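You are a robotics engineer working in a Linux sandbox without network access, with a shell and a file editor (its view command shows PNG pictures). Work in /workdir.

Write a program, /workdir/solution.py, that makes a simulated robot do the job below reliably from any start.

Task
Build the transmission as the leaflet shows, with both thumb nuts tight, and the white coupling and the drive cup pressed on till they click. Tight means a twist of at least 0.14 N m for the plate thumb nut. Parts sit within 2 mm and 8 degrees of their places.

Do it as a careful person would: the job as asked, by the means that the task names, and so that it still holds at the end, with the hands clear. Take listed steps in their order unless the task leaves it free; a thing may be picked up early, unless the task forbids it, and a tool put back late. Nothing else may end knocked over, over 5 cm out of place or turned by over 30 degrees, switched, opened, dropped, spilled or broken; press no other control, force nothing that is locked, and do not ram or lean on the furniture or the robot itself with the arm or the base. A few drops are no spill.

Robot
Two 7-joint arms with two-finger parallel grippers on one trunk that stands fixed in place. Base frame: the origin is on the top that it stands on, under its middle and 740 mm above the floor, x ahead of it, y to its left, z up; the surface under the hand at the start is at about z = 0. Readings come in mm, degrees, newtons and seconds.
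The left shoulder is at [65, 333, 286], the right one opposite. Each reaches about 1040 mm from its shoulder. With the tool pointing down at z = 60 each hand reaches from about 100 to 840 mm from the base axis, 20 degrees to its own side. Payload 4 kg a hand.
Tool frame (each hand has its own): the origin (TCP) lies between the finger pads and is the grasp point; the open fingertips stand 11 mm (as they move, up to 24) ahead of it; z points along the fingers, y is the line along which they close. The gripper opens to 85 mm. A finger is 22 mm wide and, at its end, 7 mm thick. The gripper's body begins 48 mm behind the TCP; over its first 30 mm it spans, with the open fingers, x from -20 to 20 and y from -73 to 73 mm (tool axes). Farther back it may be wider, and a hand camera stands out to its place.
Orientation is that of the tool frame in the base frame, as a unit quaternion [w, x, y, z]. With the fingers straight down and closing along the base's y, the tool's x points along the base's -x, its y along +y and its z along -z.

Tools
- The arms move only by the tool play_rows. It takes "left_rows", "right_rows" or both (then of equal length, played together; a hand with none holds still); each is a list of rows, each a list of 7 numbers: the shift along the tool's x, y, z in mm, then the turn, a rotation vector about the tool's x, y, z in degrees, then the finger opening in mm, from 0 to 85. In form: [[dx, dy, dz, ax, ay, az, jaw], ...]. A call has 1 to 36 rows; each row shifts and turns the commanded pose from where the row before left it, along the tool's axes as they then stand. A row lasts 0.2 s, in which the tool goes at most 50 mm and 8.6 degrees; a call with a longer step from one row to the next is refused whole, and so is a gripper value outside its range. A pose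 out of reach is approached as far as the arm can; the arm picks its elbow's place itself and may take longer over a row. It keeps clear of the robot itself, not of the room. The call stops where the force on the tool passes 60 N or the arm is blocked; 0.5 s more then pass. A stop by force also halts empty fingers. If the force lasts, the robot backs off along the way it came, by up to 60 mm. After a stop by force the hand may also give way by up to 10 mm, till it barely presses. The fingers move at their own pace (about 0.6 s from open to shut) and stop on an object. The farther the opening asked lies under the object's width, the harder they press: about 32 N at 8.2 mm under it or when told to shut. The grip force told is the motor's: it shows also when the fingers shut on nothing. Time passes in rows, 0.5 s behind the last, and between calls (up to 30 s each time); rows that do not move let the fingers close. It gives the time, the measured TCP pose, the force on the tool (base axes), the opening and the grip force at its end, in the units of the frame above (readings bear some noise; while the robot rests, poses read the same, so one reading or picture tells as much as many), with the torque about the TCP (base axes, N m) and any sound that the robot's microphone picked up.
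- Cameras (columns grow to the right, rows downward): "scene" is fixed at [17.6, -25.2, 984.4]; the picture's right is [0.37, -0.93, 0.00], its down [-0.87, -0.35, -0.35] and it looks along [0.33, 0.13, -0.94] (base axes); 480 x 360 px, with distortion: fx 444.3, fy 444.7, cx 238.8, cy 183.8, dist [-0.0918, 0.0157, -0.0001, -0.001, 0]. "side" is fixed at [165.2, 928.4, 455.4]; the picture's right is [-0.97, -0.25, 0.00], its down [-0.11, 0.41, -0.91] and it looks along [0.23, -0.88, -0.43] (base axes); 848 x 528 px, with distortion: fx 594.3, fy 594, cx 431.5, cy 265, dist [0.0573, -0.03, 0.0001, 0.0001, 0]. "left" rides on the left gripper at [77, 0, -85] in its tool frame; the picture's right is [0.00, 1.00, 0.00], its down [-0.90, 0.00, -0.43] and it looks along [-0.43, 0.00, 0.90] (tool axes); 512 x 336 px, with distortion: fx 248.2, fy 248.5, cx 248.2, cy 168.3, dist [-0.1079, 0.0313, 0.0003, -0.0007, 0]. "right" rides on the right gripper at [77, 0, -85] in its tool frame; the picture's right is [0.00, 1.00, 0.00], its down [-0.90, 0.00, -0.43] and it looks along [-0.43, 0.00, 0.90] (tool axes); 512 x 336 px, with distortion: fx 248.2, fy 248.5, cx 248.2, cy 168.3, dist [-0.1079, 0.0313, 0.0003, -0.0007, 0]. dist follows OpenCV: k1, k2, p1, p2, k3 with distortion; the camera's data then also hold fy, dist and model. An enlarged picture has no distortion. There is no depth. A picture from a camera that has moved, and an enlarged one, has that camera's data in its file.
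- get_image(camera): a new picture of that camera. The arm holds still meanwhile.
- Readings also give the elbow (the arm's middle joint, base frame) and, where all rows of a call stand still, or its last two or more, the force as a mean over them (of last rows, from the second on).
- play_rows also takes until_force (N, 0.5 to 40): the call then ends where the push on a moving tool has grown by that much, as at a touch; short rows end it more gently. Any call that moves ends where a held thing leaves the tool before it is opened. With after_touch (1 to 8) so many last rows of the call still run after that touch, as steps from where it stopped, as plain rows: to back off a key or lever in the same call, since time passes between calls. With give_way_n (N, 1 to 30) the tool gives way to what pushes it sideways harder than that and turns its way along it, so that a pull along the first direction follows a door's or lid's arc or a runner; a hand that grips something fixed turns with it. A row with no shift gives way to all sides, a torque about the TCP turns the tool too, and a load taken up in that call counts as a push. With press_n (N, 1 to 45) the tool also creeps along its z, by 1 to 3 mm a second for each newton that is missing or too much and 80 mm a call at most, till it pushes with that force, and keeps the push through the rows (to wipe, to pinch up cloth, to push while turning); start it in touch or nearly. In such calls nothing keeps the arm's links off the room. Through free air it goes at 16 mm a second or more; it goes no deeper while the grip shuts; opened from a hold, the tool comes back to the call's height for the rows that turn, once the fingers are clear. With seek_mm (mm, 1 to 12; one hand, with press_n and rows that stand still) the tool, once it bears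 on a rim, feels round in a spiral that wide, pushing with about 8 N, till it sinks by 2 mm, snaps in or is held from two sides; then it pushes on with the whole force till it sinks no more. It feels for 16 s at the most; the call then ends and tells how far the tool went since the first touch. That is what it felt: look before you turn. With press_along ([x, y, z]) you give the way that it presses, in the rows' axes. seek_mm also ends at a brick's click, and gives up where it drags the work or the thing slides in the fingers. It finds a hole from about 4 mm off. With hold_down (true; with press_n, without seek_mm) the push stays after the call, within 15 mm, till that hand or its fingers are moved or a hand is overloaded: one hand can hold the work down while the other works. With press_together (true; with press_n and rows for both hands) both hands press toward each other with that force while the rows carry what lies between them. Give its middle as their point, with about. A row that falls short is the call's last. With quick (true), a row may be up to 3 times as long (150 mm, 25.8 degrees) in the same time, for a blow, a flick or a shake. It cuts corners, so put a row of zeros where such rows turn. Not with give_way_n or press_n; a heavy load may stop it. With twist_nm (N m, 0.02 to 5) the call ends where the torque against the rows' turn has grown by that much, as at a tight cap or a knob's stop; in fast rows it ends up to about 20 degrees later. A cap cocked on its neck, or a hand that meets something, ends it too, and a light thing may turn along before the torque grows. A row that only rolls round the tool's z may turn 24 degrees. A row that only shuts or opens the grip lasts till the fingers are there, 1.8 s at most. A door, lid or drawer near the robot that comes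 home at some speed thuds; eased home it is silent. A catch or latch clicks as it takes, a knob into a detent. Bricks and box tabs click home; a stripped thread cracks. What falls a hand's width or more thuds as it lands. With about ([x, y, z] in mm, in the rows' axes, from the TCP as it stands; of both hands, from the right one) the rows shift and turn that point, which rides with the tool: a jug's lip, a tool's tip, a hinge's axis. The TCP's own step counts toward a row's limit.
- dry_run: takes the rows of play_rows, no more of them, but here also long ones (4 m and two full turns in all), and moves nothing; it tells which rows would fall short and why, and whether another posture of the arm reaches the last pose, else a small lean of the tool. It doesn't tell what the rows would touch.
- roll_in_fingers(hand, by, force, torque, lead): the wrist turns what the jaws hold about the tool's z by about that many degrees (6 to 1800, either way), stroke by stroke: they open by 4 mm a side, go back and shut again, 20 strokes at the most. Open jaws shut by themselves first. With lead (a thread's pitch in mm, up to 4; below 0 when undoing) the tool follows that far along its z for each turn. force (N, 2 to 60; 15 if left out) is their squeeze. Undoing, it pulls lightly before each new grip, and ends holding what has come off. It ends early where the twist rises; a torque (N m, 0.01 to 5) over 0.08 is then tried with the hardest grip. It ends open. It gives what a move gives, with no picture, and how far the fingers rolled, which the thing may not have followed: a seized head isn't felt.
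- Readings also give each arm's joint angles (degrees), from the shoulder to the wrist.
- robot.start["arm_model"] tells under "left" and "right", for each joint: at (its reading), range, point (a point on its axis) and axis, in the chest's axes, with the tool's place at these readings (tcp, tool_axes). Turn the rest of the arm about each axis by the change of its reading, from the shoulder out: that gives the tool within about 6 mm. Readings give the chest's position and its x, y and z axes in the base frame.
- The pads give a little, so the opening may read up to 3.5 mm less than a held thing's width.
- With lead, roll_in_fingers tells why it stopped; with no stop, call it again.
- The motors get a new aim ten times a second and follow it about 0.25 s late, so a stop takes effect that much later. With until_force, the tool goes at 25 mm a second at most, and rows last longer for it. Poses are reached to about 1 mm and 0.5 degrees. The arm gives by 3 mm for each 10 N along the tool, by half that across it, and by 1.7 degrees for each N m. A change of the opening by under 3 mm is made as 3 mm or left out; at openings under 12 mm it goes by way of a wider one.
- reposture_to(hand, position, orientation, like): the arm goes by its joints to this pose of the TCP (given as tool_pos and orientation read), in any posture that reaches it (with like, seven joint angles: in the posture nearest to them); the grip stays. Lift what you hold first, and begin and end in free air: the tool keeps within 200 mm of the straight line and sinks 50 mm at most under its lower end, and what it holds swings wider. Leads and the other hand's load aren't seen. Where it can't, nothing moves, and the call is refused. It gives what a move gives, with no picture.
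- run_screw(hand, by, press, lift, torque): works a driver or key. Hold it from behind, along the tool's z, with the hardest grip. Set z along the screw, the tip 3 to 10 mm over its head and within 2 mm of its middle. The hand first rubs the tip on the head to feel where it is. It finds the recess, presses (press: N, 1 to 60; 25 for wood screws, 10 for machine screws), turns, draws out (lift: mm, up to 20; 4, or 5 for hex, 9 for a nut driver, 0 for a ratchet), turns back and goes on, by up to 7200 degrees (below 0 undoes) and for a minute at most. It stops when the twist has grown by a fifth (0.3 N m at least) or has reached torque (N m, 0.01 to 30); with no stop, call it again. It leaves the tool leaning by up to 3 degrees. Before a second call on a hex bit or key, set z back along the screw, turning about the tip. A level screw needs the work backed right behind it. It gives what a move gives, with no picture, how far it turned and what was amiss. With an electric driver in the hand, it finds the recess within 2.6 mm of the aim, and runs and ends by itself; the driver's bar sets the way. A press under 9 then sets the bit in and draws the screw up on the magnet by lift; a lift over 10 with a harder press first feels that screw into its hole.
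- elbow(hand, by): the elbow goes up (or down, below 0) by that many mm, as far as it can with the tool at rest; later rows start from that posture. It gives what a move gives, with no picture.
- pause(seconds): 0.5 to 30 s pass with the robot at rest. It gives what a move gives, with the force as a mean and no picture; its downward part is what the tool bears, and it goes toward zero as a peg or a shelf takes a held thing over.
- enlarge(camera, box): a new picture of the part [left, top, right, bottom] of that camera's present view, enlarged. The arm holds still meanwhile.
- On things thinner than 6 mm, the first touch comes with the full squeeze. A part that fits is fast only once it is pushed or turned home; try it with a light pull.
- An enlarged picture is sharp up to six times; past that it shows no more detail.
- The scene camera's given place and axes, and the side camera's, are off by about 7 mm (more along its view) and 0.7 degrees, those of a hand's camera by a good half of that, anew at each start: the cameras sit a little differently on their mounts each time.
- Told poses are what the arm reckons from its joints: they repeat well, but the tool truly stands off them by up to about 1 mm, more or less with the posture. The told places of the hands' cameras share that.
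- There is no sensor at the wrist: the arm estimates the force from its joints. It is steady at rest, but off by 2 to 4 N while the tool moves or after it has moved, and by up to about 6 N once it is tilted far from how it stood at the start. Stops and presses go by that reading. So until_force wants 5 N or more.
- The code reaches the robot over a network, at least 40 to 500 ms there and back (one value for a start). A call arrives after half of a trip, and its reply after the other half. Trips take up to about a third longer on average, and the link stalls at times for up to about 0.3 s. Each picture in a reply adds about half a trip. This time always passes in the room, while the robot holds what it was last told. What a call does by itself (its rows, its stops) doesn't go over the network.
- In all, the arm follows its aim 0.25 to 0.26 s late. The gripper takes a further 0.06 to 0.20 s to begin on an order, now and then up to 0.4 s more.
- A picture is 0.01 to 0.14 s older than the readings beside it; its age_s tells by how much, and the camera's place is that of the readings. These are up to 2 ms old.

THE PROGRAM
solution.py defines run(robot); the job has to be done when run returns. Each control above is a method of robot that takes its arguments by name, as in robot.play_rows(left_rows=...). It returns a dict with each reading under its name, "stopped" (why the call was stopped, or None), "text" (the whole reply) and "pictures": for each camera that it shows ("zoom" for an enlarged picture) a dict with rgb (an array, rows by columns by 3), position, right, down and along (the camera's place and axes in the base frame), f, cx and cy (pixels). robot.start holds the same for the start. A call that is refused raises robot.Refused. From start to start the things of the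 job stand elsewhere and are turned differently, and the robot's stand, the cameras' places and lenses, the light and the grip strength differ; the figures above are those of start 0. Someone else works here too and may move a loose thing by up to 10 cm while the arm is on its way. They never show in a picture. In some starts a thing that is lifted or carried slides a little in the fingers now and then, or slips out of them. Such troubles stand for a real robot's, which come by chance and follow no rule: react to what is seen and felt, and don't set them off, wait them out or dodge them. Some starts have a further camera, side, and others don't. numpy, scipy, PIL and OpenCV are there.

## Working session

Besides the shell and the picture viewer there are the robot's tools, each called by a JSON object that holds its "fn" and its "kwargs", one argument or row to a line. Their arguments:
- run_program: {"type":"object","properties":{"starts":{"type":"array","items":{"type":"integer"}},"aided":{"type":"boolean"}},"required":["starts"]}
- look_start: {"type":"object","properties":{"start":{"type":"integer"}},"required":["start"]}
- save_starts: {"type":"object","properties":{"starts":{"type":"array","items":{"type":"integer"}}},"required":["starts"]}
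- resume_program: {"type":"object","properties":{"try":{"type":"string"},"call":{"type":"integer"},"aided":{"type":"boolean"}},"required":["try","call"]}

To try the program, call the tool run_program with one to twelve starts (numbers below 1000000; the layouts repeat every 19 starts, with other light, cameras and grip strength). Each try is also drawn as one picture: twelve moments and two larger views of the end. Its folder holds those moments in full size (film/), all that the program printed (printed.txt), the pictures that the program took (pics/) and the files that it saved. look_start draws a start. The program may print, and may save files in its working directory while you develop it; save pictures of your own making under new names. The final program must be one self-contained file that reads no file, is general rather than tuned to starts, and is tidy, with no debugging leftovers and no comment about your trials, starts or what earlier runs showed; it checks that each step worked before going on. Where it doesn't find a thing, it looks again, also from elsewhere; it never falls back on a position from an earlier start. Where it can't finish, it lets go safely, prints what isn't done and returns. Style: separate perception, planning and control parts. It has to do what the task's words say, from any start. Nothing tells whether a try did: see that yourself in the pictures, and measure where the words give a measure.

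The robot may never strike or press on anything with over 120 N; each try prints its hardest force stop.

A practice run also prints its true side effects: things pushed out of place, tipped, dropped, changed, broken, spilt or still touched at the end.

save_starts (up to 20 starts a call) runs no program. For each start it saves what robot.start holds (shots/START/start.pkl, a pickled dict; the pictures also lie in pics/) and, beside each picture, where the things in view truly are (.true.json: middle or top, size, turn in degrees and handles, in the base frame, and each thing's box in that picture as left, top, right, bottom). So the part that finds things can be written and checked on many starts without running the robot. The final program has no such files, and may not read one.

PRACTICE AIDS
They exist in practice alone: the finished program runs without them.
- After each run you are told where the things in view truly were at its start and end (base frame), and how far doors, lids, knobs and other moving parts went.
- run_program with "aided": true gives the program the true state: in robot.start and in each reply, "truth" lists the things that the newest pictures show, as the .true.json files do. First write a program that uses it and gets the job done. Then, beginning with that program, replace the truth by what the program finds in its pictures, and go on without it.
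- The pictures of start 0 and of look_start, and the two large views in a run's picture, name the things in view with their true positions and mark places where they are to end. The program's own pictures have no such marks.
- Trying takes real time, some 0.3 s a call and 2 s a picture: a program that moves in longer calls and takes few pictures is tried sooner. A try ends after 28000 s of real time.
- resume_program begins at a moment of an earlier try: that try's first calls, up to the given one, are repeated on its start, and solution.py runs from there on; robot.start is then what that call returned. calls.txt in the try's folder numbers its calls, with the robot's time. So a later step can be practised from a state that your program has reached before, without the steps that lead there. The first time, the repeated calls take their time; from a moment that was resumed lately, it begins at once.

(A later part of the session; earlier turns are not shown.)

{"fn": "run_program", "kwargs": {
  "starts": [100,101,102,103,104,105,106,107,108,109,110,111]
}}

```text
start 100: the program ran to its end; ended at 1606 s after 708 calls; force stops 0; side effects: none; picture: runs/021_start100/film.png
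truly, at the start (base frame, mm): transmission base middle [320.0, -11.0, 35.0], turned -87.0 degrees; sealed bearing middle [277.0, 277.0, 18.0], turned -87.0 degrees; sealed bearing middle [280.0, 221.0, 18.0], turned -87.0 degrees; sealed bearing middle [283.0, 165.0, 18.0], turned -87.0 degrees; sealed bearing middle [225.0, 275.0, 18.0], turned -87.0 degrees; sealed bearing middle [228.0, 219.0, 18.0], turned -87.0 degrees; sealed bearing middle [231.0, 163.0, 18.0], turned -87.0 degrees; small gear middle [138.0, 287.0, 11.0], turned -87.0 degrees; idler gear middle [403.0, 320.0, 31.0], turned 97.0 degrees; large gear middle [198.0, -86.0, 28.0], turned -44.0 degrees; pillar sleeve middle [493.0, 308.0, 16.0], turned 83.0 degrees; pillar sleeve middle [203.0, 24.0, 16.0], turned -48.0 degrees; upper plate middle [398.0, -251.0, 19.0], turned -90.0 degrees; plate thumb nut middle [434.0, 33.0, 7.0], turned 152.0 degrees; plate thumb nut middle [241.0, -309.0, 14.0], turned 70.0 degrees; motor coupling middle [99.0, -261.0, 8.0], turned -21.0 degrees
truly, at the end (base frame, mm): transmission base middle [320.0, -11.0, 35.0], turned -87.0 degrees; sealed bearing middle [369.0, -21.0, 11.0], turned -85.0 degrees; sealed bearing middle [243.0, -36.0, 4.0], turned 90.0 degrees; sealed bearing middle [317.0, 27.0, 24.0], turned -102.0 degrees; sealed bearing middle [321.0, -40.0, 24.0], turned -119.0 degrees; sealed bearing middle [320.0, 0.0, 24.0], turned -104.0 degrees; sealed bearing middle [318.0, 27.0, 63.0], turned -102.0 degrees; small gear middle [317.0, 27.0, 46.0], turned -90.0 degrees; idler gear middle [320.0, 0.0, 42.0], turned 53.0 degrees; large gear middle [321.0, -40.0, 46.0], turned -29.0 degrees; pillar sleeve middle [316.0, 63.0, 40.0], turned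 55.0 degrees; pillar sleeve middle [323.0, -85.0, 40.0], turned -18.0 degrees; upper plate middle [320.0, -12.0, 59.0], turned -87.0 degrees; plate thumb nut middle [434.0, 33.0, 7.0], turned 152.0 degrees; plate thumb nut middle [241.0, -309.0, 14.0], turned 70.0 degrees; motor coupling middle [99.0, -261.0, 8.0], turned -21.0 degrees
                                                                                                                                                                                                                                                                                                                                                                                                                                                                                                                                                                                                                                                                                                                                                                                                                                                                                                                                                                                                                                                                                                                                                                                                                                                                                                                                                                                                                                                                                                                                                                                                                                                                                                                                                                                                                                                                                                                                                                     
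TROUBLES 19 ['152:lower idler bearing:the right arm was stopped: stopped in row 2 (right hand): the held thi', '257:small gear:the small gear lies otherwise than it seemed', '454:upper motor bearing:the right arm was stopped: stopped in row 4 (right hand): the held thi', "505:upper idler bearing:the bearing can't be gripped where it seems to lie", '527:upper idler bearing:the bearing lies otherwise than it seemed', '527:upper idler bearing:the bearing is out of reach', '549:upper idler bearing:the bearing lies otherwise than it seemed', '549:upper idler bearing:the bearing is out of reach'] cpu 923

start 101: the program ran to its end; ended at 3536 s after 1589 calls; force stops 0; side effects: none; picture: runs/021_start101/film.png
truly, at the start (base frame, mm): transmission base middle [316.0, 44.0, 35.0], turned -82.0 degrees; sealed bearing middle [296.0, 325.0, 18.0], turned -90.0 degrees; sealed bearing middle [296.0, 269.0, 18.0], turned -90.0 degrees; sealed bearing middle [296.0, 213.0, 18.0], turned -90.0 degrees; sealed bearing middle [244.0, 325.0, 18.0], turned -90.0 degrees; sealed bearing middle [244.0, 269.0, 18.0], turned -90.0 degrees; sealed bearing middle [244.0, 213.0, 18.0], turned -90.0 degrees; small gear middle [98.0, 213.0, 28.0], turned -15.0 degrees; idler gear middle [521.0, 329.0, 24.0], turned 58.0 degrees; large gear middle [189.0, 2.0, 28.0], turned -19.0 degrees; pillar sleeve middle [383.0, 345.0, 23.0], turned 16.0 degrees; pillar sleeve middle [227.0, 99.0, 16.0], turned -179.0 degrees; upper plate middle [398.0, -201.0, 19.0], turned -90.0 degrees; plate thumb nut middle [520.0, -203.0, 7.0], turned 70.0 degrees; plate thumb nut middle [135.0, -74.0, 7.0], turned -59.0 degrees; motor coupling middle [415.0, -34.0, 8.0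], turned -179.0 degrees
truly, at the end (base frame, mm): transmission base middle [316.0, 44.0, 35.0], turned -82.0 degrees; sealed bearing middle [314.0, 55.0, 24.0], turned -89.0 degrees; sealed bearing middle [499.0, 199.0, 11.0], turned 61.0 degrees; sealed bearing middle [310.0, 82.0, 63.0], turned -104.0 degrees; sealed bearing middle [310.0, 82.0, 24.0], turned -105.0 degrees; sealed bearing middle [319.0, 15.0, 24.0], turned -104.0 degrees; sealed bearing middle [314.0, 55.0, 63.0], turned -107.0 degrees; small gear middle [310.0, 82.0, 46.0], turned -45.0 degrees; idler gear middle [314.0, 55.0, 42.0], turned 13.0 degrees; large gear middle [320.0, 15.0, 46.0], turned -4.0 degrees; pillar sleeve middle [306.0, 117.0, 40.0], turned -13.0 degrees; pillar sleeve middle [327.0, -30.0, 40.0], turned -164.0 degrees; upper plate middle [316.0, 44.0, 59.0], turned -82.0 degrees; plate thumb nut middle [520.0, -203.0, 7.0], turned 70.0 degrees; plate thumb nut middle [135.0, -74.0, 7.0], turned -59.0 degrees; motor coupling middle [415.0, -34.0, 8.0], turned -179.0 degrees
                                                                                                                                                                                                                                                                                                                                                                                                                                                                                                                                                                                                                                                                                                                                                                                                                                                                                                                                                                                                                                                                                                                                                                                                                                                                                                                                                          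                                                                                                                                                                                                                                                                                                                                                                                                                                                                                                                                                                                     
TROUBLES 15 ['357:upper motor bearing:the right arm was stopped: stopped in row 3 (right hand): the held thi', '388:upper motor bearing:the right arm was stopped: stopped (right hand): the held thing left t', '439:upper idler bearing:the bearing lies otherwise than it seemed', '474:upper axle bearing:the bearing is no longer where it was', "629:upper axle bearing:the bearing can't be gripped where it seems to lie", '735:upper axle bearing:the bearing is no longer where it was', '883:upper axle bearing:the bearing lies otherwise than it seemed', '889:upper axle bearing:the bearing lies otherwise than it seemed'] cpu 2796

start 102: the program ran to its end; ended at 1326 s after 618 calls; force stops 0; side effects: none; picture: runs/021_start102/film.png
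truly, at the start (base frame, mm): transmission base middle [284.0, -80.0, 35.0], turned -90.0 degrees; sealed bearing middle [246.0, 225.0, 18.0], turned -90.0 degrees; sealed bearing middle [246.0, 169.0, 18.0], turned -90.0 degrees; sealed bearing middle [246.0, 113.0, 18.0], turned -90.0 degrees; sealed bearing middle [194.0, 225.0, 18.0], turned -90.0 degrees; sealed bearing middle [194.0, 169.0, 18.0], turned -90.0 degrees; sealed bearing middle [194.0, 113.0, 18.0], turned -90.0 degrees; small gear middle [431.0, 176.0, 28.0], turned -42.0 degrees; idler gear middle [186.0, 3.0, 24.0], turned -135.0 degrees; large gear middle [102.0, 100.0, 28.0], turned 33.0 degrees; pillar sleeve middle [363.0, 92.0, 23.0], turned -75.0 degrees; pillar sleeve middle [62.0, 233.0, 16.0], turned 103.0 degrees; upper plate middle [348.0, -301.0, 19.0], turned -90.0 degrees; plate thumb nut middle [185.0, -153.0, 7.0], turned -38.0 degrees; plate thumb nut middle [396.0, -121.0, 7.0], turned 12.0 degrees; motor coupling middle [103.0, -222.0, 8.0], turned -16.0 degrees
truly, at the end (base frame, mm): transmission base middle [284.0, -80.0, 35.0], turned -90.0 degrees; sealed bearing middle [283.0, -41.0, 62.0], turned -105.0 degrees; sealed bearing middle [284.0, -41.0, 24.0], turned -105.0 degrees; sealed bearing middle [284.0, -69.0, 24.0], turned -105.0 degrees; sealed bearing middle [284.0, -109.0, 62.0], turned -123.0 degrees; sealed bearing middle [284.0, -69.0, 62.0], turned -105.0 degrees; small gear middle [283.0, -41.0, 46.0], turned -42.0 degrees; idler gear middle [284.0, -69.0, 42.0], turned -150.0 degrees; large gear middle [285.0, -109.0, 46.0], turned -12.0 degrees; pillar sleeve middle [284.0, -6.0, 39.0], turned -76.0 degrees; pillar sleeve middle [285.0, -154.0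, 39.0], turned 102.0 degrees; upper plate middle [284.0, -80.0, 59.0], turned -90.0 degrees; plate thumb nut middle [284.0, -6.0, 69.0], turned 165.0 degrees; plate thumb nut middle [284.0, -154.0, 69.0], turned -154.0 degrees; motor coupling middle [103.0, -222.0, 8.0], turned -16.0 degrees; drive cup middle [285.0, -109.0, 78.0], turned -82.0 degrees
                                                                                                                                                                                                                                                                                                                                                                                                                                                                                                                                                                                                                                                                                                                                                                                                                                                                                                                                                                                                                                                                                                                                                                                                                                                                                                                                                                                                                                                                                                                                                                                                                                                                                                                                                                                                                                                                                                                                                                                                                                                                                                                            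                                          
TROUBLES 16 ['557:coupling:there is no free way for the arm', '561:coupling:there is no free way for the arm', '565:coupling:there is no free way for the arm', '569:coupling:there is no free way for the arm', '573:coupling:there is no free way for the arm', '577:coupling:there is no free way for the arm', '581:coupling:there is no free way for the arm', '585:coupling:there is no free way for the arm'] cpu 208

start 103: the program ran to its end; ended at 1717 s after 721 calls; force stops 0; side effects: none; picture: runs/021_start103/film.png
truly, at the start (base frame, mm): transmission base middle [288.0, 34.0, 35.0], turned -90.0 degrees; sealed bearing middle [246.0, 325.0, 18.0], turned -90.0 degrees; sealed bearing middle [246.0, 269.0, 18.0], turned -90.0 degrees; sealed bearing middle [246.0, 213.0, 18.0], turned -90.0 degrees; sealed bearing middle [194.0, 325.0, 18.0], turned -90.0 degrees; sealed bearing middle [194.0, 269.0, 18.0], turned -90.0 degrees; sealed bearing middle [194.0, 213.0, 18.0], turned -90.0 degrees; small gear middle [439.0, 327.0, 28.0], turned 67.0 degrees; idler gear middle [340.0, 229.0, 31.0], turned -127.0 degrees; large gear middle [147.0, 91.0, 28.0], turned -153.0 degrees; pillar sleeve middle [245.0, 403.0, 8.0], turned 4.0 degrees; pillar sleeve middle [205.0, 132.0, 16.0], turned -134.0 degrees; upper plate middle [348.0, -201.0, 19.0], turned -90.0 degrees; plate thumb nut middle [405.0, 1.0, 7.0], turned -54.0 degrees; plate thumb nut middle [142.0, 1.0, 7.0], turned -84.0 degrees; motor coupling middle [269.0, -117.0, 15.0], turned 69.0 degrees
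truly, at the end (base frame, mm): transmission base middle [288.0, 34.0, 35.0], turned -90.0 degrees; sealed bearing middle [288.0, 73.0, 24.0], turned -105.0 degrees; sealed bearing middle [289.0, 45.0, 24.0], turned -105.0 degrees; sealed bearing middle [288.0, 73.0, 62.0], turned -75.0 degrees; sealed bearing middle [289.0, 45.0, 62.0], turned -60.0 degrees; sealed bearing middle [289.0, 5.0, 24.0], turned -135.0 degrees; sealed bearing middle [289.0, 5.0, 62.0], turned -75.0 degrees; small gear middle [288.0, 73.0, 46.0], turned 25.0 degrees; idler gear middle [289.0, 45.0, 42.0], turned -156.0 degrees; large gear middle [289.0, 5.0, 46.0], turned -163.0 degrees; pillar sleeve middle [288.0, -40.0, 39.0], turned 179.0 degrees; pillar sleeve middle [288.0, 108.0, 39.0], turned -150.0 degrees; upper plate middle [289.0, 34.0, 59.0], turned -90.0 degrees; plate thumb nut middle [288.0, 108.0, 69.0], turned 158.0 degrees; plate thumb nut middle [288.0, -40.0, 69.0], turned 73.0 degrees; motor coupling middle [288.0, 73.0, 74.0], turned 84.0 degrees
                                                                                                                                                                                                                                                                                                                                                                                                                                                                                                                                                                                                                                                                                                                                                                                                                                                                                                                                                                                                                                                                                                                                                                                                                                                                                                                                                                                     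                                                                                                                                                                                                                                                                                                                                                                                                                                                                                                                                                                                                                                                                                                                                                                                                                                                                 
TROUBLES 4 ['124:lower idler bearing:the right arm was stopped: stopped (right hand): the held thing left t', '268:large gear:the large gear has been moved', '400:upper plate:the right arm was stopped: stopped in row 1 (right hand): the held thi', "503:upper axle bearing:the bearing can't be gripped where it seems to lie"] cpu 141

start 104: the program ran to its end; ended at 1453 s after 660 calls; force stops 0; side effects: none; picture: runs/021_start104/film.png
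truly, at the start (base frame, mm): transmission base middle [341.0, 0.0, 35.0], turned -89.0 degrees; sealed bearing middle [280.0, 287.0, 18.0], turned -88.0 degrees; sealed bearing middle [281.0, 231.0, 18.0], turned -88.0 degrees; sealed bearing middle [283.0, 175.0, 18.0], turned -88.0 degrees; sealed bearing middle [228.0, 285.0, 18.0], turned -88.0 degrees; sealed bearing middle [229.0, 229.0, 18.0], turned -88.0 degrees; sealed bearing middle [231.0, 173.0, 18.0], turned -88.0 degrees; small gear middle [212.0, 140.0, 18.0], turned 92.0 degrees; idler gear middle [198.0, -75.0, 24.0], turned -56.0 degrees; large gear middle [241.0, 41.0, 28.0], turned 102.0 degrees; pillar sleeve middle [261.0, 326.0, 23.0], turned 87.0 degrees; pillar sleeve middle [316.0, 176.0, 23.0], turned 92.0 degrees; upper plate middle [399.0, -236.0, 19.0], turned -88.0 degrees; plate thumb nut middle [447.0, -32.0, 7.0], turned 72.0 degrees; plate thumb nut middle [137.0, -159.0, 7.0], turned 123.0 degrees; motor coupling middle [82.0, -214.0, 8.0], turned -8.0 degrees
truly, at the end (base frame, mm): transmission base middle [334.0, 0.0, 35.0], turned -98.0 degrees; sealed bearing middle [340.0, 38.0, 24.0], turned -114.0 degrees; sealed bearing middle [336.0, 10.0, 62.0], turned -105.0 degrees; sealed bearing middle [336.0, 10.0, 24.0], turned -65.0 degrees; sealed bearing middle [330.0, -29.0, 24.0], turned -128.0 degrees; sealed bearing middle [340.0, 38.0, 62.0], turned -84.0 degrees; sealed bearing middle [330.0, -29.0, 62.0], turned -113.0 degrees; small gear middle [340.0, 38.0, 46.0], turned 33.0 degrees; idler gear middle [336.0, 10.0, 42.0], turned 149.0 degrees; large gear middle [330.0, -29.0, 46.0], turned 102.0 degrees; pillar sleeve middle [323.0, -74.0, 39.0], turned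 56.0 degrees; pillar sleeve middle [345.0, 72.0, 39.0], turned 77.0 degrees; upper plate middle [334.0, 0.0, 59.0], turned -98.0 degrees; plate thumb nut middle [345.0, 73.0, 69.0], turned -83.0 degrees; plate thumb nut middle [324.0, -74.0, 69.0], turned -12.0 degrees; motor coupling middle [340.0, 38.0, 74.0], turned 35.0 degrees
                                                                                                                                                                                                                                                                                                                                                                                                                                                                                                                                                                                                                                                                                                                                                                                                                                                                                                                                                                                                                                                                                                                                                                                                                                                                                                                                                                                                                                                                                                                                                                                                                                                                                                                                                                                                                                                                                                                                                                                                                                                                                                                                                 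                                                                                                                                                                                                                                                                                                                         
TROUBLES 2 ['208:idler gear:the idler gear has been moved', '264:idler gear:the base is no longer where it was'] cpu 131

start 105: the program ran to its end; ended at 1118 s after 607 calls; force stops 0; side effects: none; picture: runs/021_start105/film.png
truly, at the start (base frame, mm): transmission base middle [338.0, 34.0, 35.0], turned -90.0 degrees; sealed bearing middle [296.0, 325.0, 18.0], turned -90.0 degrees; sealed bearing middle [296.0, 269.0, 18.0], turned -90.0 degrees; sealed bearing middle [296.0, 213.0, 18.0], turned -90.0 degrees; sealed bearing middle [244.0, 325.0, 18.0], turned -90.0 degrees; sealed bearing middle [244.0, 269.0, 18.0], turned -90.0 degrees; sealed bearing middle [244.0, 213.0, 18.0], turned -90.0 degrees; small gear middle [455.0, -14.0, 28.0], turned 92.0 degrees; idler gear middle [214.0, 381.0, 24.0], turned -100.0 degrees; large gear middle [215.0, -17.0, 28.0], turned 4.0 degrees; pillar sleeve middle [262.0, 135.0, 16.0], turned 23.0 degrees; pillar sleeve middle [302.0, 408.0, 8.0], turned -180.0 degrees; upper plate middle [394.0, -194.0, 19.0], turned -94.0 degrees; plate thumb nut middle [410.0, 114.0, 7.0], turned 60.0 degrees; plate thumb nut middle [233.0, 85.0, 7.0], turned 10.0 degrees; motor coupling middle [198.0, -268.0, 15.0], turned -166.0 degrees
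truly, at the end (base frame, mm): transmission base middle [338.0, 34.0, 35.0], turned -90.0 degrees; sealed bearing middle [338.0, 5.0, 24.0], turned -105.0 degrees; sealed bearing middle [337.0, 45.0, 62.0], turned -105.0 degrees; sealed bearing middle [338.0, 5.0, 62.0], turned -105.0 degrees; sealed bearing middle [337.0, 72.0, 24.0], turned -105.0 degrees; sealed bearing middle [338.0, 45.0, 24.0], turned -105.0 degrees; sealed bearing middle [338.0, 72.0, 62.0], turned -104.0 degrees; small gear middle [337.0, 72.0, 46.0], turned 107.0 degrees; idler gear middle [338.0, 45.0, 42.0], turned -130.0 degrees; large gear middle [338.0, 5.0, 46.0], turned -11.0 degrees; pillar sleeve middle [338.0, 108.0, 39.0], turned 22.0 degrees; pillar sleeve middle [338.0, -40.0, 39.0], turned -62.0 degrees; upper plate middle [338.0, 34.0, 59.0], turned -90.0 degrees; plate thumb nut middle [338.0, 108.0, 69.0], turned -100.0 degrees; plate thumb nut middle [338.0, -40.0, 69.0], turned -170.0 degrees; motor coupling middle [337.0, 72.0, 74.0], turned -141.0 degrees
                                                                                                                                                                                                                                                                                                                                                                                                                                                                                                                                                                                                                                                                                                                                                                                                                                                                                                                                                                                                                                                                                                                                                                                                                                                                                                                                                                               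                                                                                                                                                                                                                                                                                                                                                                                                                                                                                                                                                                                                                                                                                                                                                                                                                                                                                                                                                                                                                                                                                                                                                                                              
TROUBLES 0 [] cpu 116

start 106: the program ran to its end; ended at 1671 s after 805 calls; force stops 0; side effects: none; picture: runs/021_start106/film.png
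truly, at the start (base frame, mm): transmission base middle [338.0, -16.0, 35.0], turned -90.0 degrees; sealed bearing middle [296.0, 275.0, 18.0], turned -90.0 degrees; sealed bearing middle [296.0, 219.0, 18.0], turned -90.0 degrees; sealed bearing middle [296.0, 163.0, 18.0], turned -90.0 degrees; sealed bearing middle [244.0, 275.0, 18.0], turned -90.0 degrees; sealed bearing middle [244.0, 219.0, 18.0], turned -90.0 degrees; sealed bearing middle [244.0, 163.0, 18.0], turned -90.0 degrees; small gear middle [173.0, 364.0, 28.0], turned 122.0 degrees; idler gear middle [298.0, 387.0, 24.0], turned 141.0 degrees; large gear middle [198.0, -51.0, 28.0], turned -75.0 degrees; pillar sleeve middle [114.0, 265.0, 16.0], turned -169.0 degrees; pillar sleeve middle [547.0, 274.0, 16.0], turned 32.0 degrees; upper plate middle [398.0, -251.0, 19.0], turned -90.0 degrees; plate thumb nut middle [282.0, -357.0, 11.0], turned 67.0 degrees; plate thumb nut middle [251.0, 63.0, 7.0], turned -55.0 degrees; motor coupling middle [252.0, -53.0, 8.0], turned -179.0 degrees
truly, at the end (base frame, mm): transmission base middle [338.0, -16.0, 35.0], turned -90.0 degrees; sealed bearing middle [338.0, -5.0, 24.0], turned -105.0 degrees; sealed bearing middle [339.0, 22.0, 62.0], turned -105.0 degrees; sealed bearing middle [338.0, 22.0, 24.0], turned -105.0 degrees; sealed bearing middle [338.0, -45.0, 24.0], turned -120.0 degrees; sealed bearing middle [338.0, -5.0, 62.0], turned -106.0 degrees; sealed bearing middle [338.0, -45.0, 62.0], turned -120.0 degrees; small gear middle [339.0, 22.0, 46.0], turned -109.0 degrees; idler gear middle [338.0, -5.0, 42.0], turned 142.0 degrees; large gear middle [338.0, -45.0, 46.0], turned -90.0 degrees; pillar sleeve middle [338.0, -89.0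, 39.0], turned -166.0 degrees; pillar sleeve middle [339.0, 59.0, 39.0], turned 16.0 degrees; upper plate middle [338.0, -16.0, 59.0], turned -90.0 degrees; plate thumb nut middle [338.0, -90.0, 69.0], turned 10.0 degrees; plate thumb nut middle [338.0, 58.0, 69.0], turned 127.0 degrees; motor coupling middle [339.0, 22.0, 74.0], turned -164.0 degrees
                                                                                                                                                                                                                                                                                                                                                                                                                                                                                                                                                                                                                                                                                                                                                                                                                                                                                                                                                                                                                                                                                                                                                                                                                                                                                                                                                                                                                                                                                                                                                                                                                                                                                                                                                                                                                                                                                                                                                                                                                                                                                                                             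                                                                                                                                                                                                               
TROUBLES 3 ['204:small gear:the right arm was stopped: stopped in row 6 (right hand): the held thi', '537:upper axle bearing:the bearing has slipped out of the fingers', '596:upper axle bearing:the bearing has slipped out of the fingers'] cpu 381

start 107: the program ran to its end; ended at 1319 s after 704 calls; force stops 0; side effects: none; picture: runs/021_start107/film.png
truly, at the start (base frame, mm): transmission base middle [293.0, -49.0, 35.0], turned -90.0 degrees; sealed bearing middle [246.0, 225.0, 18.0], turned -90.0 degrees; sealed bearing middle [246.0, 169.0, 18.0], turned -90.0 degrees; sealed bearing middle [246.0, 113.0, 18.0], turned -90.0 degrees; sealed bearing middle [194.0, 225.0, 18.0], turned -90.0 degrees; sealed bearing middle [194.0, 169.0, 18.0], turned -90.0 degrees; sealed bearing middle [194.0, 113.0, 18.0], turned -90.0 degrees; small gear middle [489.0, 270.0, 28.0], turned -70.0 degrees; idler gear middle [46.0, 227.0, 24.0], turned -66.0 degrees; large gear middle [465.0, 203.0, 28.0], turned 179.0 degrees; pillar sleeve middle [147.0, -19.0, 16.0], turned -98.0 degrees; pillar sleeve middle [160.0, 129.0, 23.0], turned 79.0 degrees; upper plate middle [337.0, -289.0, 19.0], turned -86.0 degrees; plate thumb nut middle [184.0, -273.0, 14.0], turned 18.0 degrees; plate thumb nut middle [122.0, -143.0, 7.0], turned 27.0 degrees; motor coupling middle [464.0, -321.0, 8.0], turned 89.0 degrees
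truly, at the end (base frame, mm): transmission base middle [293.0, -49.0, 35.0], turned -90.0 degrees; sealed bearing middle [293.0, -79.0, 24.0], turned -121.0 degrees; sealed bearing middle [293.0, -38.0, 62.0], turned -105.0 degrees; sealed bearing middle [292.0, -11.0, 24.0], turned -105.0 degrees; sealed bearing middle [293.0, -38.0, 24.0], turned -105.0 degrees; sealed bearing middle [293.0, -10.0, 62.0], turned -105.0 degrees; sealed bearing middle [293.0, -79.0, 62.0], turned -120.0 degrees; small gear middle [292.0, -11.0, 46.0], turned -114.0 degrees; idler gear middle [293.0, -38.0, 42.0], turned -107.0 degrees; large gear middle [293.0, -78.0, 46.0], turned 178.0 degrees; pillar sleeve middle [294.0, -124.0, 39.0], turned -128.0 degrees; pillar sleeve middle [292.0, 24.0, 39.0], turned 66.0 degrees; upper plate middle [293.0, -49.0, 59.0], turned -90.0 degrees; plate thumb nut middle [293.0, -123.0, 69.0], turned -131.0 degrees; plate thumb nut middle [292.0, 25.0, 69.0], turned -95.0 degrees; motor coupling middle [292.0, -11.0, 74.0], turned 131.0 degrees
                                                                                                                                                                                                                                                                                                                                                                                                                                                                                                                                                                                                                                                                                                                                                                                                                                                                                                                                                                                                                                                                                                                                                                                                                                                                                                                                                                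                                                                                                                                                                                                                                                                                                                                                                                                                                                                                                                                                                                                                                                                                                                                                                                                                                                                                                                                                                                                                                                                                           
TROUBLES 2 ['135:lower motor bearing:the bearing does not go in', '561:thumb nut at the axle end:the thumb nut has been moved'] cpu 148

start 108: the program ran to its end; ended at 1605 s after 665 calls; force stops 0; side effects: none; picture: runs/021_start108/film.png
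truly, at the start (base frame, mm): transmission base middle [323.0, 90.0, 35.0], turned -104.0 degrees; sealed bearing middle [296.0, 375.0, 18.0], turned -90.0 degrees; sealed bearing middle [296.0, 319.0, 18.0], turned -90.0 degrees; sealed bearing middle [296.0, 263.0, 18.0], turned -90.0 degrees; sealed bearing middle [244.0, 375.0, 18.0], turned -90.0 degrees; sealed bearing middle [244.0, 319.0, 18.0], turned -90.0 degrees; sealed bearing middle [244.0, 263.0, 18.0], turned -90.0 degrees; small gear middle [193.0, 179.0, 28.0], turned 175.0 degrees; idler gear middle [226.0, 477.0, 24.0], turned 172.0 degrees; large gear middle [539.0, 353.0, 28.0], turned -6.0 degrees; pillar sleeve middle [183.0, 279.0, 8.0], turned 93.0 degrees; pillar sleeve middle [420.0, 20.0, 16.0], turned -46.0 degrees; upper plate middle [400.0, -150.0, 19.0], turned -90.0 degrees; plate thumb nut middle [164.0, -271.0, 7.0], turned 43.0 degrees; plate thumb nut middle [120.0, -236.0, 7.0], turned 4.0 degrees; motor coupling middle [250.0, -184.0, 15.0], turned -121.0 degrees
truly, at the end (base frame, mm): transmission base middle [323.0, 90.0, 35.0], turned -103.0 degrees; sealed bearing middle [325.0, 101.0, 62.0], turned -179.0 degrees; sealed bearing middle [332.0, 128.0, 24.0], turned -104.0 degrees; sealed bearing middle [316.0, 62.0, 24.0], turned -105.0 degrees; sealed bearing middle [316.0, 62.0, 62.0], turned -101.0 degrees; sealed bearing middle [325.0, 101.0, 24.0], turned -106.0 degrees; sealed bearing middle [332.0, 128.0, 62.0], turned -107.0 degrees; small gear middle [332.0, 128.0, 46.0], turned 161.0 degrees; idler gear middle [325.0, 100.0, 42.0], turned -174.0 degrees; large gear middle [316.0, 62.0, 46.0], turned -45.0 degrees; pillar sleeve middle [306.0, 19.0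, 39.0], turned 98.0 degrees; pillar sleeve middle [340.0, 162.0, 39.0], turned -45.0 degrees; upper plate middle [322.0, 91.0, 59.0], turned -103.0 degrees; plate thumb nut middle [340.0, 162.0, 69.0], turned -93.0 degrees; plate thumb nut middle [305.0, 18.0, 69.0], turned -147.0 degrees; motor coupling middle [332.0, 128.0, 74.0], turned -90.0 degrees
                                                                                                                                                                                                                                                                                                                                                                                                                                                                                                                                                                                                                                                                                                                                                                                                                                                                                                                                                                                                                                                                                                                                                                                                                                                                                                                                                                                                                                                                                                                                                                                                                                                                                                                                                                                                                                                                                                                                                                                                                                                                                                                           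                                                                                                                                                                                                                                                                                                       
TROUBLES 2 ['384:upper idler bearing:the fingers did not get hold of the bearing', '444:upper axle bearing:the fingers did not get hold of the bearing'] cpu 204

start 109: the program ran to its end; ended at 1390 s after 642 calls; force stops 0; side effects: none; picture: runs/021_start109/film.png
truly, at the start (base frame, mm): transmission base middle [365.0, -114.0, 35.0], turned -84.0 degrees; sealed bearing middle [296.0, 175.0, 18.0], turned -90.0 degrees; sealed bearing middle [296.0, 119.0, 18.0], turned -90.0 degrees; sealed bearing middle [296.0, 63.0, 18.0], turned -90.0 degrees; sealed bearing middle [244.0, 175.0, 18.0], turned -90.0 degrees; sealed bearing middle [244.0, 119.0, 18.0], turned -90.0 degrees; sealed bearing middle [244.0, 63.0, 18.0], turned -90.0 degrees; small gear middle [331.0, 24.0, 35.0], turned -109.0 degrees; idler gear middle [250.0, 260.0, 24.0], turned 82.0 degrees; large gear middle [91.0, 141.0, 28.0], turned -53.0 degrees; pillar sleeve middle [511.0, 236.0, 16.0], turned -91.0 degrees; pillar sleeve middle [397.0, 207.0, 23.0], turned -84.0 degrees; upper plate middle [398.0, -351.0, 19.0], turned -90.0 degrees; plate thumb nut middle [193.0, -90.0, 7.0], turned -64.0 degrees; plate thumb nut middle [201.0, -185.0, 7.0], turned 85.0 degrees; motor coupling middle [204.0, -418.0, 15.0], turned 23.0 degrees
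truly, at the end (base frame, mm): transmission base middle [365.0, -114.0, 35.0], turned -83.0 degrees; sealed bearing middle [363.0, -103.0, 62.0], turned -121.0 degrees; sealed bearing middle [368.0, -143.0, 24.0], turned -104.0 degrees; sealed bearing middle [360.0, -75.0, 24.0], turned -92.0 degrees; sealed bearing middle [368.0, -143.0, 62.0], turned -129.0 degrees; sealed bearing middle [360.0, -75.0, 62.0], turned -129.0 degrees; sealed bearing middle [363.0, -103.0, 24.0], turned -14.0 degrees; small gear middle [360.0, -75.0, 46.0], turned -107.0 degrees; idler gear middle [363.0, -103.0, 42.0], turned 52.0 degrees; large gear middle [368.0, -143.0, 46.0], turned -113.0 degrees; pillar sleeve middle [373.0, -188.0, 39.0], turned -135.0 degrees; pillar sleeve middle [357.0, -40.0, 39.0], turned -114.0 degrees; upper plate middle [365.0, -114.0, 59.0], turned -83.0 degrees; plate thumb nut middle [356.0, -41.0, 69.0], turned 147.0 degrees; plate thumb nut middle [373.0, -188.0, 69.0], turned -68.0 degrees; motor coupling middle [360.0, -75.0, 74.0], turned 69.0 degrees
                                                                                                                                                                                                                                                                                                                                                                                                                                                                                                                                                                                                                                                                                                                                                                                                                                                                                                                                                                                                                                                                                                                                                                                                                                                                                                                                                         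                                                                                                                                                                                                                                                                                                                                                                                                                                                                                                                                                                                                                                                                                                                                                                                                                                                                                                                                                                                                                                                                                                                                                   
TROUBLES 1 ["582:coupling:the coupling can't be gripped where it seems to lie"] cpu 98

start 110: the program ran to its end; ended at 1448 s after 702 calls; force stops 0; side effects: none; picture: runs/021_start110/film.png
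truly, at the start (base frame, mm): transmission base middle [328.0, -12.0, 35.0], turned -102.0 degrees; sealed bearing middle [296.0, 275.0, 18.0], turned -90.0 degrees; sealed bearing middle [296.0, 219.0, 18.0], turned -90.0 degrees; sealed bearing middle [296.0, 163.0, 18.0], turned -90.0 degrees; sealed bearing middle [244.0, 275.0, 18.0], turned -90.0 degrees; sealed bearing middle [244.0, 219.0, 18.0], turned -90.0 degrees; sealed bearing middle [244.0, 163.0, 18.0], turned -90.0 degrees; small gear middle [419.0, 346.0, 28.0], turned 162.0 degrees; idler gear middle [507.0, 295.0, 24.0], turned 178.0 degrees; large gear middle [160.0, 240.0, 28.0], turned 55.0 degrees; pillar sleeve middle [360.0, 138.0, 23.0], turned 114.0 degrees; pillar sleeve middle [241.0, 122.0, 23.0], turned 69.0 degrees; upper plate middle [398.0, -251.0, 19.0], turned -90.0 degrees; plate thumb nut middle [276.0, -163.0, 14.0], turned 78.0 degrees; plate thumb nut middle [289.0, -219.0, 14.0], turned 16.0 degrees; motor coupling middle [245.0, -302.0, 15.0], turned -143.0 degrees
truly, at the end (base frame, mm): transmission base middle [328.0, -12.0, 35.0], turned -102.0 degrees; sealed bearing middle [322.0, -40.0, 24.0], turned -106.0 degrees; sealed bearing middle [331.0, -1.0, 24.0], turned -104.0 degrees; sealed bearing middle [336.0, 26.0, 24.0], turned -105.0 degrees; sealed bearing middle [331.0, -1.0, 62.0], turned -120.0 degrees; sealed bearing middle [337.0, 26.0, 62.0], turned -58.0 degrees; sealed bearing middle [323.0, -41.0, 62.0], turned -105.0 degrees; small gear middle [337.0, 26.0, 46.0], turned 121.0 degrees; idler gear middle [331.0, -1.0, 42.0], turned 133.0 degrees; large gear middle [322.0, -40.0, 46.0], turned 34.0 degrees; pillar sleeve middle [344.0, 61.0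, 39.0], turned 116.0 degrees; pillar sleeve middle [313.0, -84.0, 39.0], turned 40.0 degrees; upper plate middle [328.0, -12.0, 59.0], turned -102.0 degrees; plate thumb nut middle [313.0, -84.0, 69.0], turned -71.0 degrees; plate thumb nut middle [344.0, 60.0, 69.0], turned -121.0 degrees; motor coupling middle [337.0, 26.0, 74.0], turned -114.0 degrees
                                                                                                                                                                                                                                                                                                                                                                                                                                                                                                                                                                                                                                                                                                                                                                                                                                                                                                                                                                                                                                                                                                                                                                                                                                                                                                                                                                                                                                                                                                                                                                                                                                                                                                                                                                                                                                                                                                                                                                                                                                                                                                                          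                                                                                                                                                                                                                                                                                                   
TROUBLES 2 ['262:large gear:the large gear has been moved', '418:upper motor bearing:the right arm was stopped: stopped in row 4 (right hand): the held thi'] cpu 142

start 111: the program ran to its end; ended at 1275 s after 635 calls; force stops 0; side effects: none; picture: runs/021_start111/film.png
truly, at the start (base frame, mm): transmission base middle [322.0, -64.0, 35.0], turned -103.0 degrees; sealed bearing middle [296.0, 225.0, 18.0], turned -90.0 degrees; sealed bearing middle [296.0, 169.0, 18.0], turned -90.0 degrees; sealed bearing middle [296.0, 113.0, 18.0], turned -90.0 degrees; sealed bearing middle [244.0, 225.0, 18.0], turned -90.0 degrees; sealed bearing middle [244.0, 169.0, 18.0], turned -90.0 degrees; sealed bearing middle [244.0, 113.0, 18.0], turned -90.0 degrees; small gear middle [224.0, 71.0, 35.0], turned -58.0 degrees; idler gear middle [437.0, 203.0, 31.0], turned -11.0 degrees; large gear middle [527.0, 214.0, 28.0], turned -71.0 degrees; pillar sleeve middle [67.0, 79.0, 16.0], turned 42.0 degrees; pillar sleeve middle [176.0, -170.0, 16.0], turned 162.0 degrees; upper plate middle [398.0, -301.0, 19.0], turned -90.0 degrees; plate thumb nut middle [251.0, -354.0, 14.0], turned -114.0 degrees; plate thumb nut middle [221.0, -283.0, 14.0], turned 103.0 degrees; motor coupling middle [349.0, -206.0, 15.0], turned 174.0 degrees
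truly, at the end (base frame, mm): transmission base middle [322.0, -64.0, 35.0], turned -103.0 degrees; sealed bearing middle [324.0, -53.0, 62.0], turned -104.0 degrees; sealed bearing middle [324.0, -54.0, 24.0], turned -45.0 degrees; sealed bearing middle [330.0, -26.0, 24.0], turned -104.0 degrees; sealed bearing middle [331.0, -26.0, 62.0], turned -118.0 degrees; sealed bearing middle [315.0, -92.0, 62.0], turned -118.0 degrees; sealed bearing middle [315.0, -92.0, 24.0], turned -107.0 degrees; small gear middle [331.0, -26.0, 46.0], turned -57.0 degrees; idler gear middle [324.0, -53.0, 42.0], turned -41.0 degrees; large gear middle [315.0, -92.0, 46.0], turned -116.0 degrees; pillar sleeve middle [305.0, -136.0, 39.0], turned 13.0 degrees; pillar sleeve middle [338.0, 7.0, 39.0], turned -169.0 degrees; upper plate middle [322.0, -64.0, 59.0], turned -103.0 degrees; plate thumb nut middle [305.0, -136.0, 69.0], turned 89.0 degrees; plate thumb nut middle [338.0, 8.0, 69.0], turned -59.0 degrees; motor coupling middle [331.0, -26.0, 74.0], turned -171.0 degrees
                                                                                                                                                                                                                                                                                                                                                                                                                                                                                                                                                                                                                                                                                                                                                                                                                                                                                                                                                                                                                                                                                                                                                                                                                                                                                                                                                                   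                                                                                                                                                                                                                                                                                                                                                                                                                                                                                                                                                                                                                                                                                                                                                                                                                                                                                                                                                                                                                                                                                                                                                                                                          
TROUBLES 0 [] cpu 107
```

```bash
cd /workdir; cut -c1-230 runs/021_start100/printed.txt | awk '/^\[4[3-9][0-9] |^\[[5-9][0-9][0-9] |^[A-Z]/' | grep -v '^ *$' | head -120
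```

```text
[430 t715]   touch upper plate over -0.4 [0.05 0.2 ] F [ 1.6 -0.6 -1.3]
[436 t721]   base d096 0.3s [319.41 -11.38   0.27] lean 0.0 hd -87.2 moved [0.04 0.37 0.08] s0.79
[436 t721]   slot d097 0.1s upper plate misfit [ 0.65 -0.26  0.22] s0.81 
[436 t721] PLAN upper motor bearing 3.9s right from [279.22 221.31  17.45] lean 0 tilt 0 w 22 open 38 cost 2.4 
[442 t740]   again bearing d098 0.1s [280.64 220.1   13.86] lean 0.0 hd -0.0 moved [ 1.42 -1.2  -0.09] s0.87 
[445 t742]   there True [280.66 220.1   13.96] 0.86/0.87 d099
[450 t749]   hand d100 0.1s foot [-0.55  0.1  26.88] change [-0.14  0.1   0.02] [-0.12 -0.04 -0.  ] s0.83
[453 t753]   .. play_rows   stopped in row 4 (right hand): the held thing left the tool; the commanded pose is now the
[470 t775]   base d101 0.2s [321.02 -13.24  -0.31] lean 0.1 hd -87.2 moved [ 1.61 -1.87 -0.58] s0.76
[470 t775]   over d102 23.3s 12 views; missing [] new bearing [244. -38.   4.] L0 s0.68 ; bearing [246. -36.  17.] L0 s0.30 ;
[476 t819]   again bearing d103 0.7s [240.45 -36.26  -0.04] lean 27.9 hd -20.4 moved [ -3.81  -0.6  -14.37] s0.41 
[476 t819] PLAN upper motor bearing 1.5s right from [230.31 162.51  17.07] lean 0 tilt 0 w 22 open 38 cost 0.9 
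[481 t826]   again bearing d104 0.1s [231.87 161.31  14.02] lean 0.0 hd -0.0 moved [ 1.57 -1.2   0.45] s0.86 
[484 t829]   there True [231.81 161.34  13.93] 0.83/0.86 d105
[489 t835]   hand d106 0.1s foot [-0.73  0.12 27.21] change [0.05 0.12 0.02] [-0.1  -0.02  0.  ] s0.86
[493 t840]   base d107 0.2s [320.57 -12.99  -0.74] lean 0.1 hd -87.1 moved [-0.45  0.26 -0.43] s0.79
[497 t842]   hand d108 0.1s foot [-0.76  0.14 27.19] change [-0.03  0.03 -0.01] [-0.07 -0.05 -0.  ] s0.84
[497 t842]   seat d109 vs base [ 0.14 -0.15  0.1 ] alone [-0.08 -0.03  0.14]
[499 t848]   touch bearing over 1.5 [0.19 0.23] F [-0.6  0.6 -0.2]
[505 t853]   base d110 0.1s [320.69 -12.95  -0.43] lean 0.0 hd -87.1 moved [0.12 0.03 0.31] s0.80
[505 t853]   slot d111 0.1s bearing misfit [0.73 0.4  1.48] s0.76 
[505 t853] NO PLAN upper idler bearing 18.8s
[521 t894]   base d112 0.2s [320.81 -13.07  -0.2 ] lean 0.1 hd -87.2 moved [ 0.13 -0.12  0.23] s0.80
[521 t894]   over d113 23.7s 12 views; missing [] new bearing [246. -38.  17.] L0 s0.31 ;
[521 t894] PLAN upper idler bearing 2.8s right from [245.72 -38.    17.38] lean 0 tilt 0 w 22 open 38 cost 1.2 
[526 t927]   again bearing d114 0.6s [243.26 -40.43   1.73] lean 27.2 hd 74.0 moved [ -2.08  -0.88 -12.54] s0.39 
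[527 t928] NO PLAN upper idler bearing 22.3s
[543 t978]   base d115 0.2s [320.67 -13.03  -0.12] lean 0.1 hd -87.1 moved [-0.15  0.04  0.08] s0.79
[543 t978]   over d116 23.3s 12 views; missing [] new bearing [245. -38.  17.] L0 s0.31 ;
[543 t978] PLAN upper idler bearing 2.8s right from [245.46 -37.94  17.37] lean 0 tilt 0 w 22 open 38 cost 1.2 
[548 t1012]   again bearing d117 0.5s [241.11 -38.88   1.11] lean 29.7 hd 31.9 moved [ -2.88  -0.02 -13.23] s0.42 
[549 t1014] NO PLAN upper idler bearing 20.4s
[565 t1064]   base d118 0.2s [320.66 -13.12   0.08] lean 0.1 hd -87.1 moved [-0.01 -0.08  0.2 ] s0.80
[565 t1064]   over d119 21.8s 12 views; missing [] new bearing [246. -38.  17.] L0 s0.30 ;
[571 t1106]   again bearing d120 1.7s [240.77 -36.39   2.41] lean 30.3 hd -20.4 moved [ -3.33   1.11 -11.94] s0.33 
[571 t1106] NO PLAN upper idler bearing 28.7s
[587 t1157]   base d121 0.3s [320.81 -13.08  -0.3 ] lean 0.0 hd -87.2 moved [ 0.14  0.04 -0.38] s0.79
[587 t1157]   over d122 29.1s 12 views; missing [] new bearing [246. -38.  17.] L0 s0.31 ;
[587 t1157] PLAN upper idler bearing 3.6s right from [245.64 -38.18  17.4 ] lean 0 tilt 0 w 22 open 38 cost 1.2 
[592 t1194]   again bearing d123 0.7s [240.94 -36.51   0.71] lean 23.3 hd -21.6 moved [ -3.4    1.21 -13.48] s0.44 
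[593 t1196] NO PLAN upper idler bearing 26.5s
[609 t1246]   base d124 0.2s [320.8  -13.04   0.01] lean 0.1 hd -87.1 moved [-0.    0.04  0.31] s0.78
[609 t1246]   over d125 22.7s 12 views; missing [] new bearing [246. -38.  17.] L0 s0.31 ;
[609 t1246] PLAN upper idler bearing 2.9s right from [245.96 -38.18  17.26] lean 0 tilt 0 w 22 open 38 cost 1.2 
[614 t1278]   again bearing d126 0.7s [241.16 -36.33   0.54] lean 23.1 hd -25.0 moved [ -3.57   1.25 -13.5 ] s0.46 
[615 t1280] NO PLAN upper idler bearing 26.1s
[631 t1331]   base d127 0.2s [320.8  -13.04  -0.13] lean 0.0 hd -87.1 moved [-0.    0.   -0.14] s0.80
[631 t1331]   over d128 23.1s 12 views; missing [] new bearing [246. -38.  17.] L0 s0.32 ;
[631 t1331] PLAN upper idler bearing 3.1s right from [245.62 -38.06  17.44] lean 0 tilt 0 w 22 open 38 cost 1.2 
[636 t1364]   again bearing d129 0.6s [241.28 -36.78   4.06] lean 24.1 hd -18.3 moved [ -3.02   0.72 -10.19] s0.40 
[637 t1366] NO PLAN upper idler bearing 37.4s
[653 t1416]   base d130 0.2s [320.69 -12.98  -0.55] lean 0.1 hd -87.1 moved [-0.11  0.06 -0.42] s0.78
[653 t1416]   over d131 26.0s 12 views; missing [] new bearing [245. -38.  17.] L0 s0.30 ;
[653 t1416] PLAN upper idler bearing 3.0s right from [245.45 -38.1   17.34] lean 0 tilt 0 w 22 open 38 cost 1.2 
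[658 t1452]   again bearing d132 0.6s [243.31 -40.29   3.78] lean 26.2 hd 72.1 moved [ -1.84  -0.67 -10.43] s0.45 
[659 t1454] NO PLAN upper idler bearing 29.7s
[675 t1504]   base d133 0.2s [320.76 -13.07  -0.16] lean 0.0 hd -87.2 moved [ 0.07 -0.1   0.39] s0.81
[675 t1504]   over d134 25.2s 12 views; missing [] new bearing [246. -38.  17.] L0 s0.31 ;
[675 t1504] PLAN upper idler bearing 3.1s right from [245.69 -38.02  17.38] lean 0 tilt 0 w 22 open 38 cost 1.2 
[680 t1539]   again bearing d135 0.7s [244.85 -37.4   14.07] lean 0.0 hd -0.0 moved [-0.83  0.62  0.18] s0.37 
[683 t1542]   there False [244.32 -37.51  13.63] 0.10/0.38 d136
[701 t1565]   base d137 0.2s [320.74 -12.99  -0.2 ] lean 0.0 hd -87.1 moved [-0.02  0.08 -0.05] s0.79
[701 t1565]   over d138 24.9s 12 views; missing [] new bearing [245. -38.  17.] L0 s0.32 ;
[701 t1565] PLAN upper idler bearing 3.2s right from [245.43 -37.99  17.37] lean 0 tilt 0 w 22 open 38 cost 1.2 
[706 t1600]   again bearing d139 0.7s [243.28 -40.81   1.49] lean 28.7 hd 73.3 moved [ -1.81  -1.17 -12.82] s0.38 
Giving up: the upper idler bearing can't be fitted
Not done: upper idler bearing, upper axle bearing, thumb nut at the motor end, thumb nut at the axle end, drive cup, coupling
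TROUBLES 19 ['152:lower idler bearing:the right arm was stopped: stopped in row 2 (right hand): the held thi', '257:small gear:the small gear lies otherwise than it seemed', '454:upper motor bearing:the right arm was stopped: stop
```

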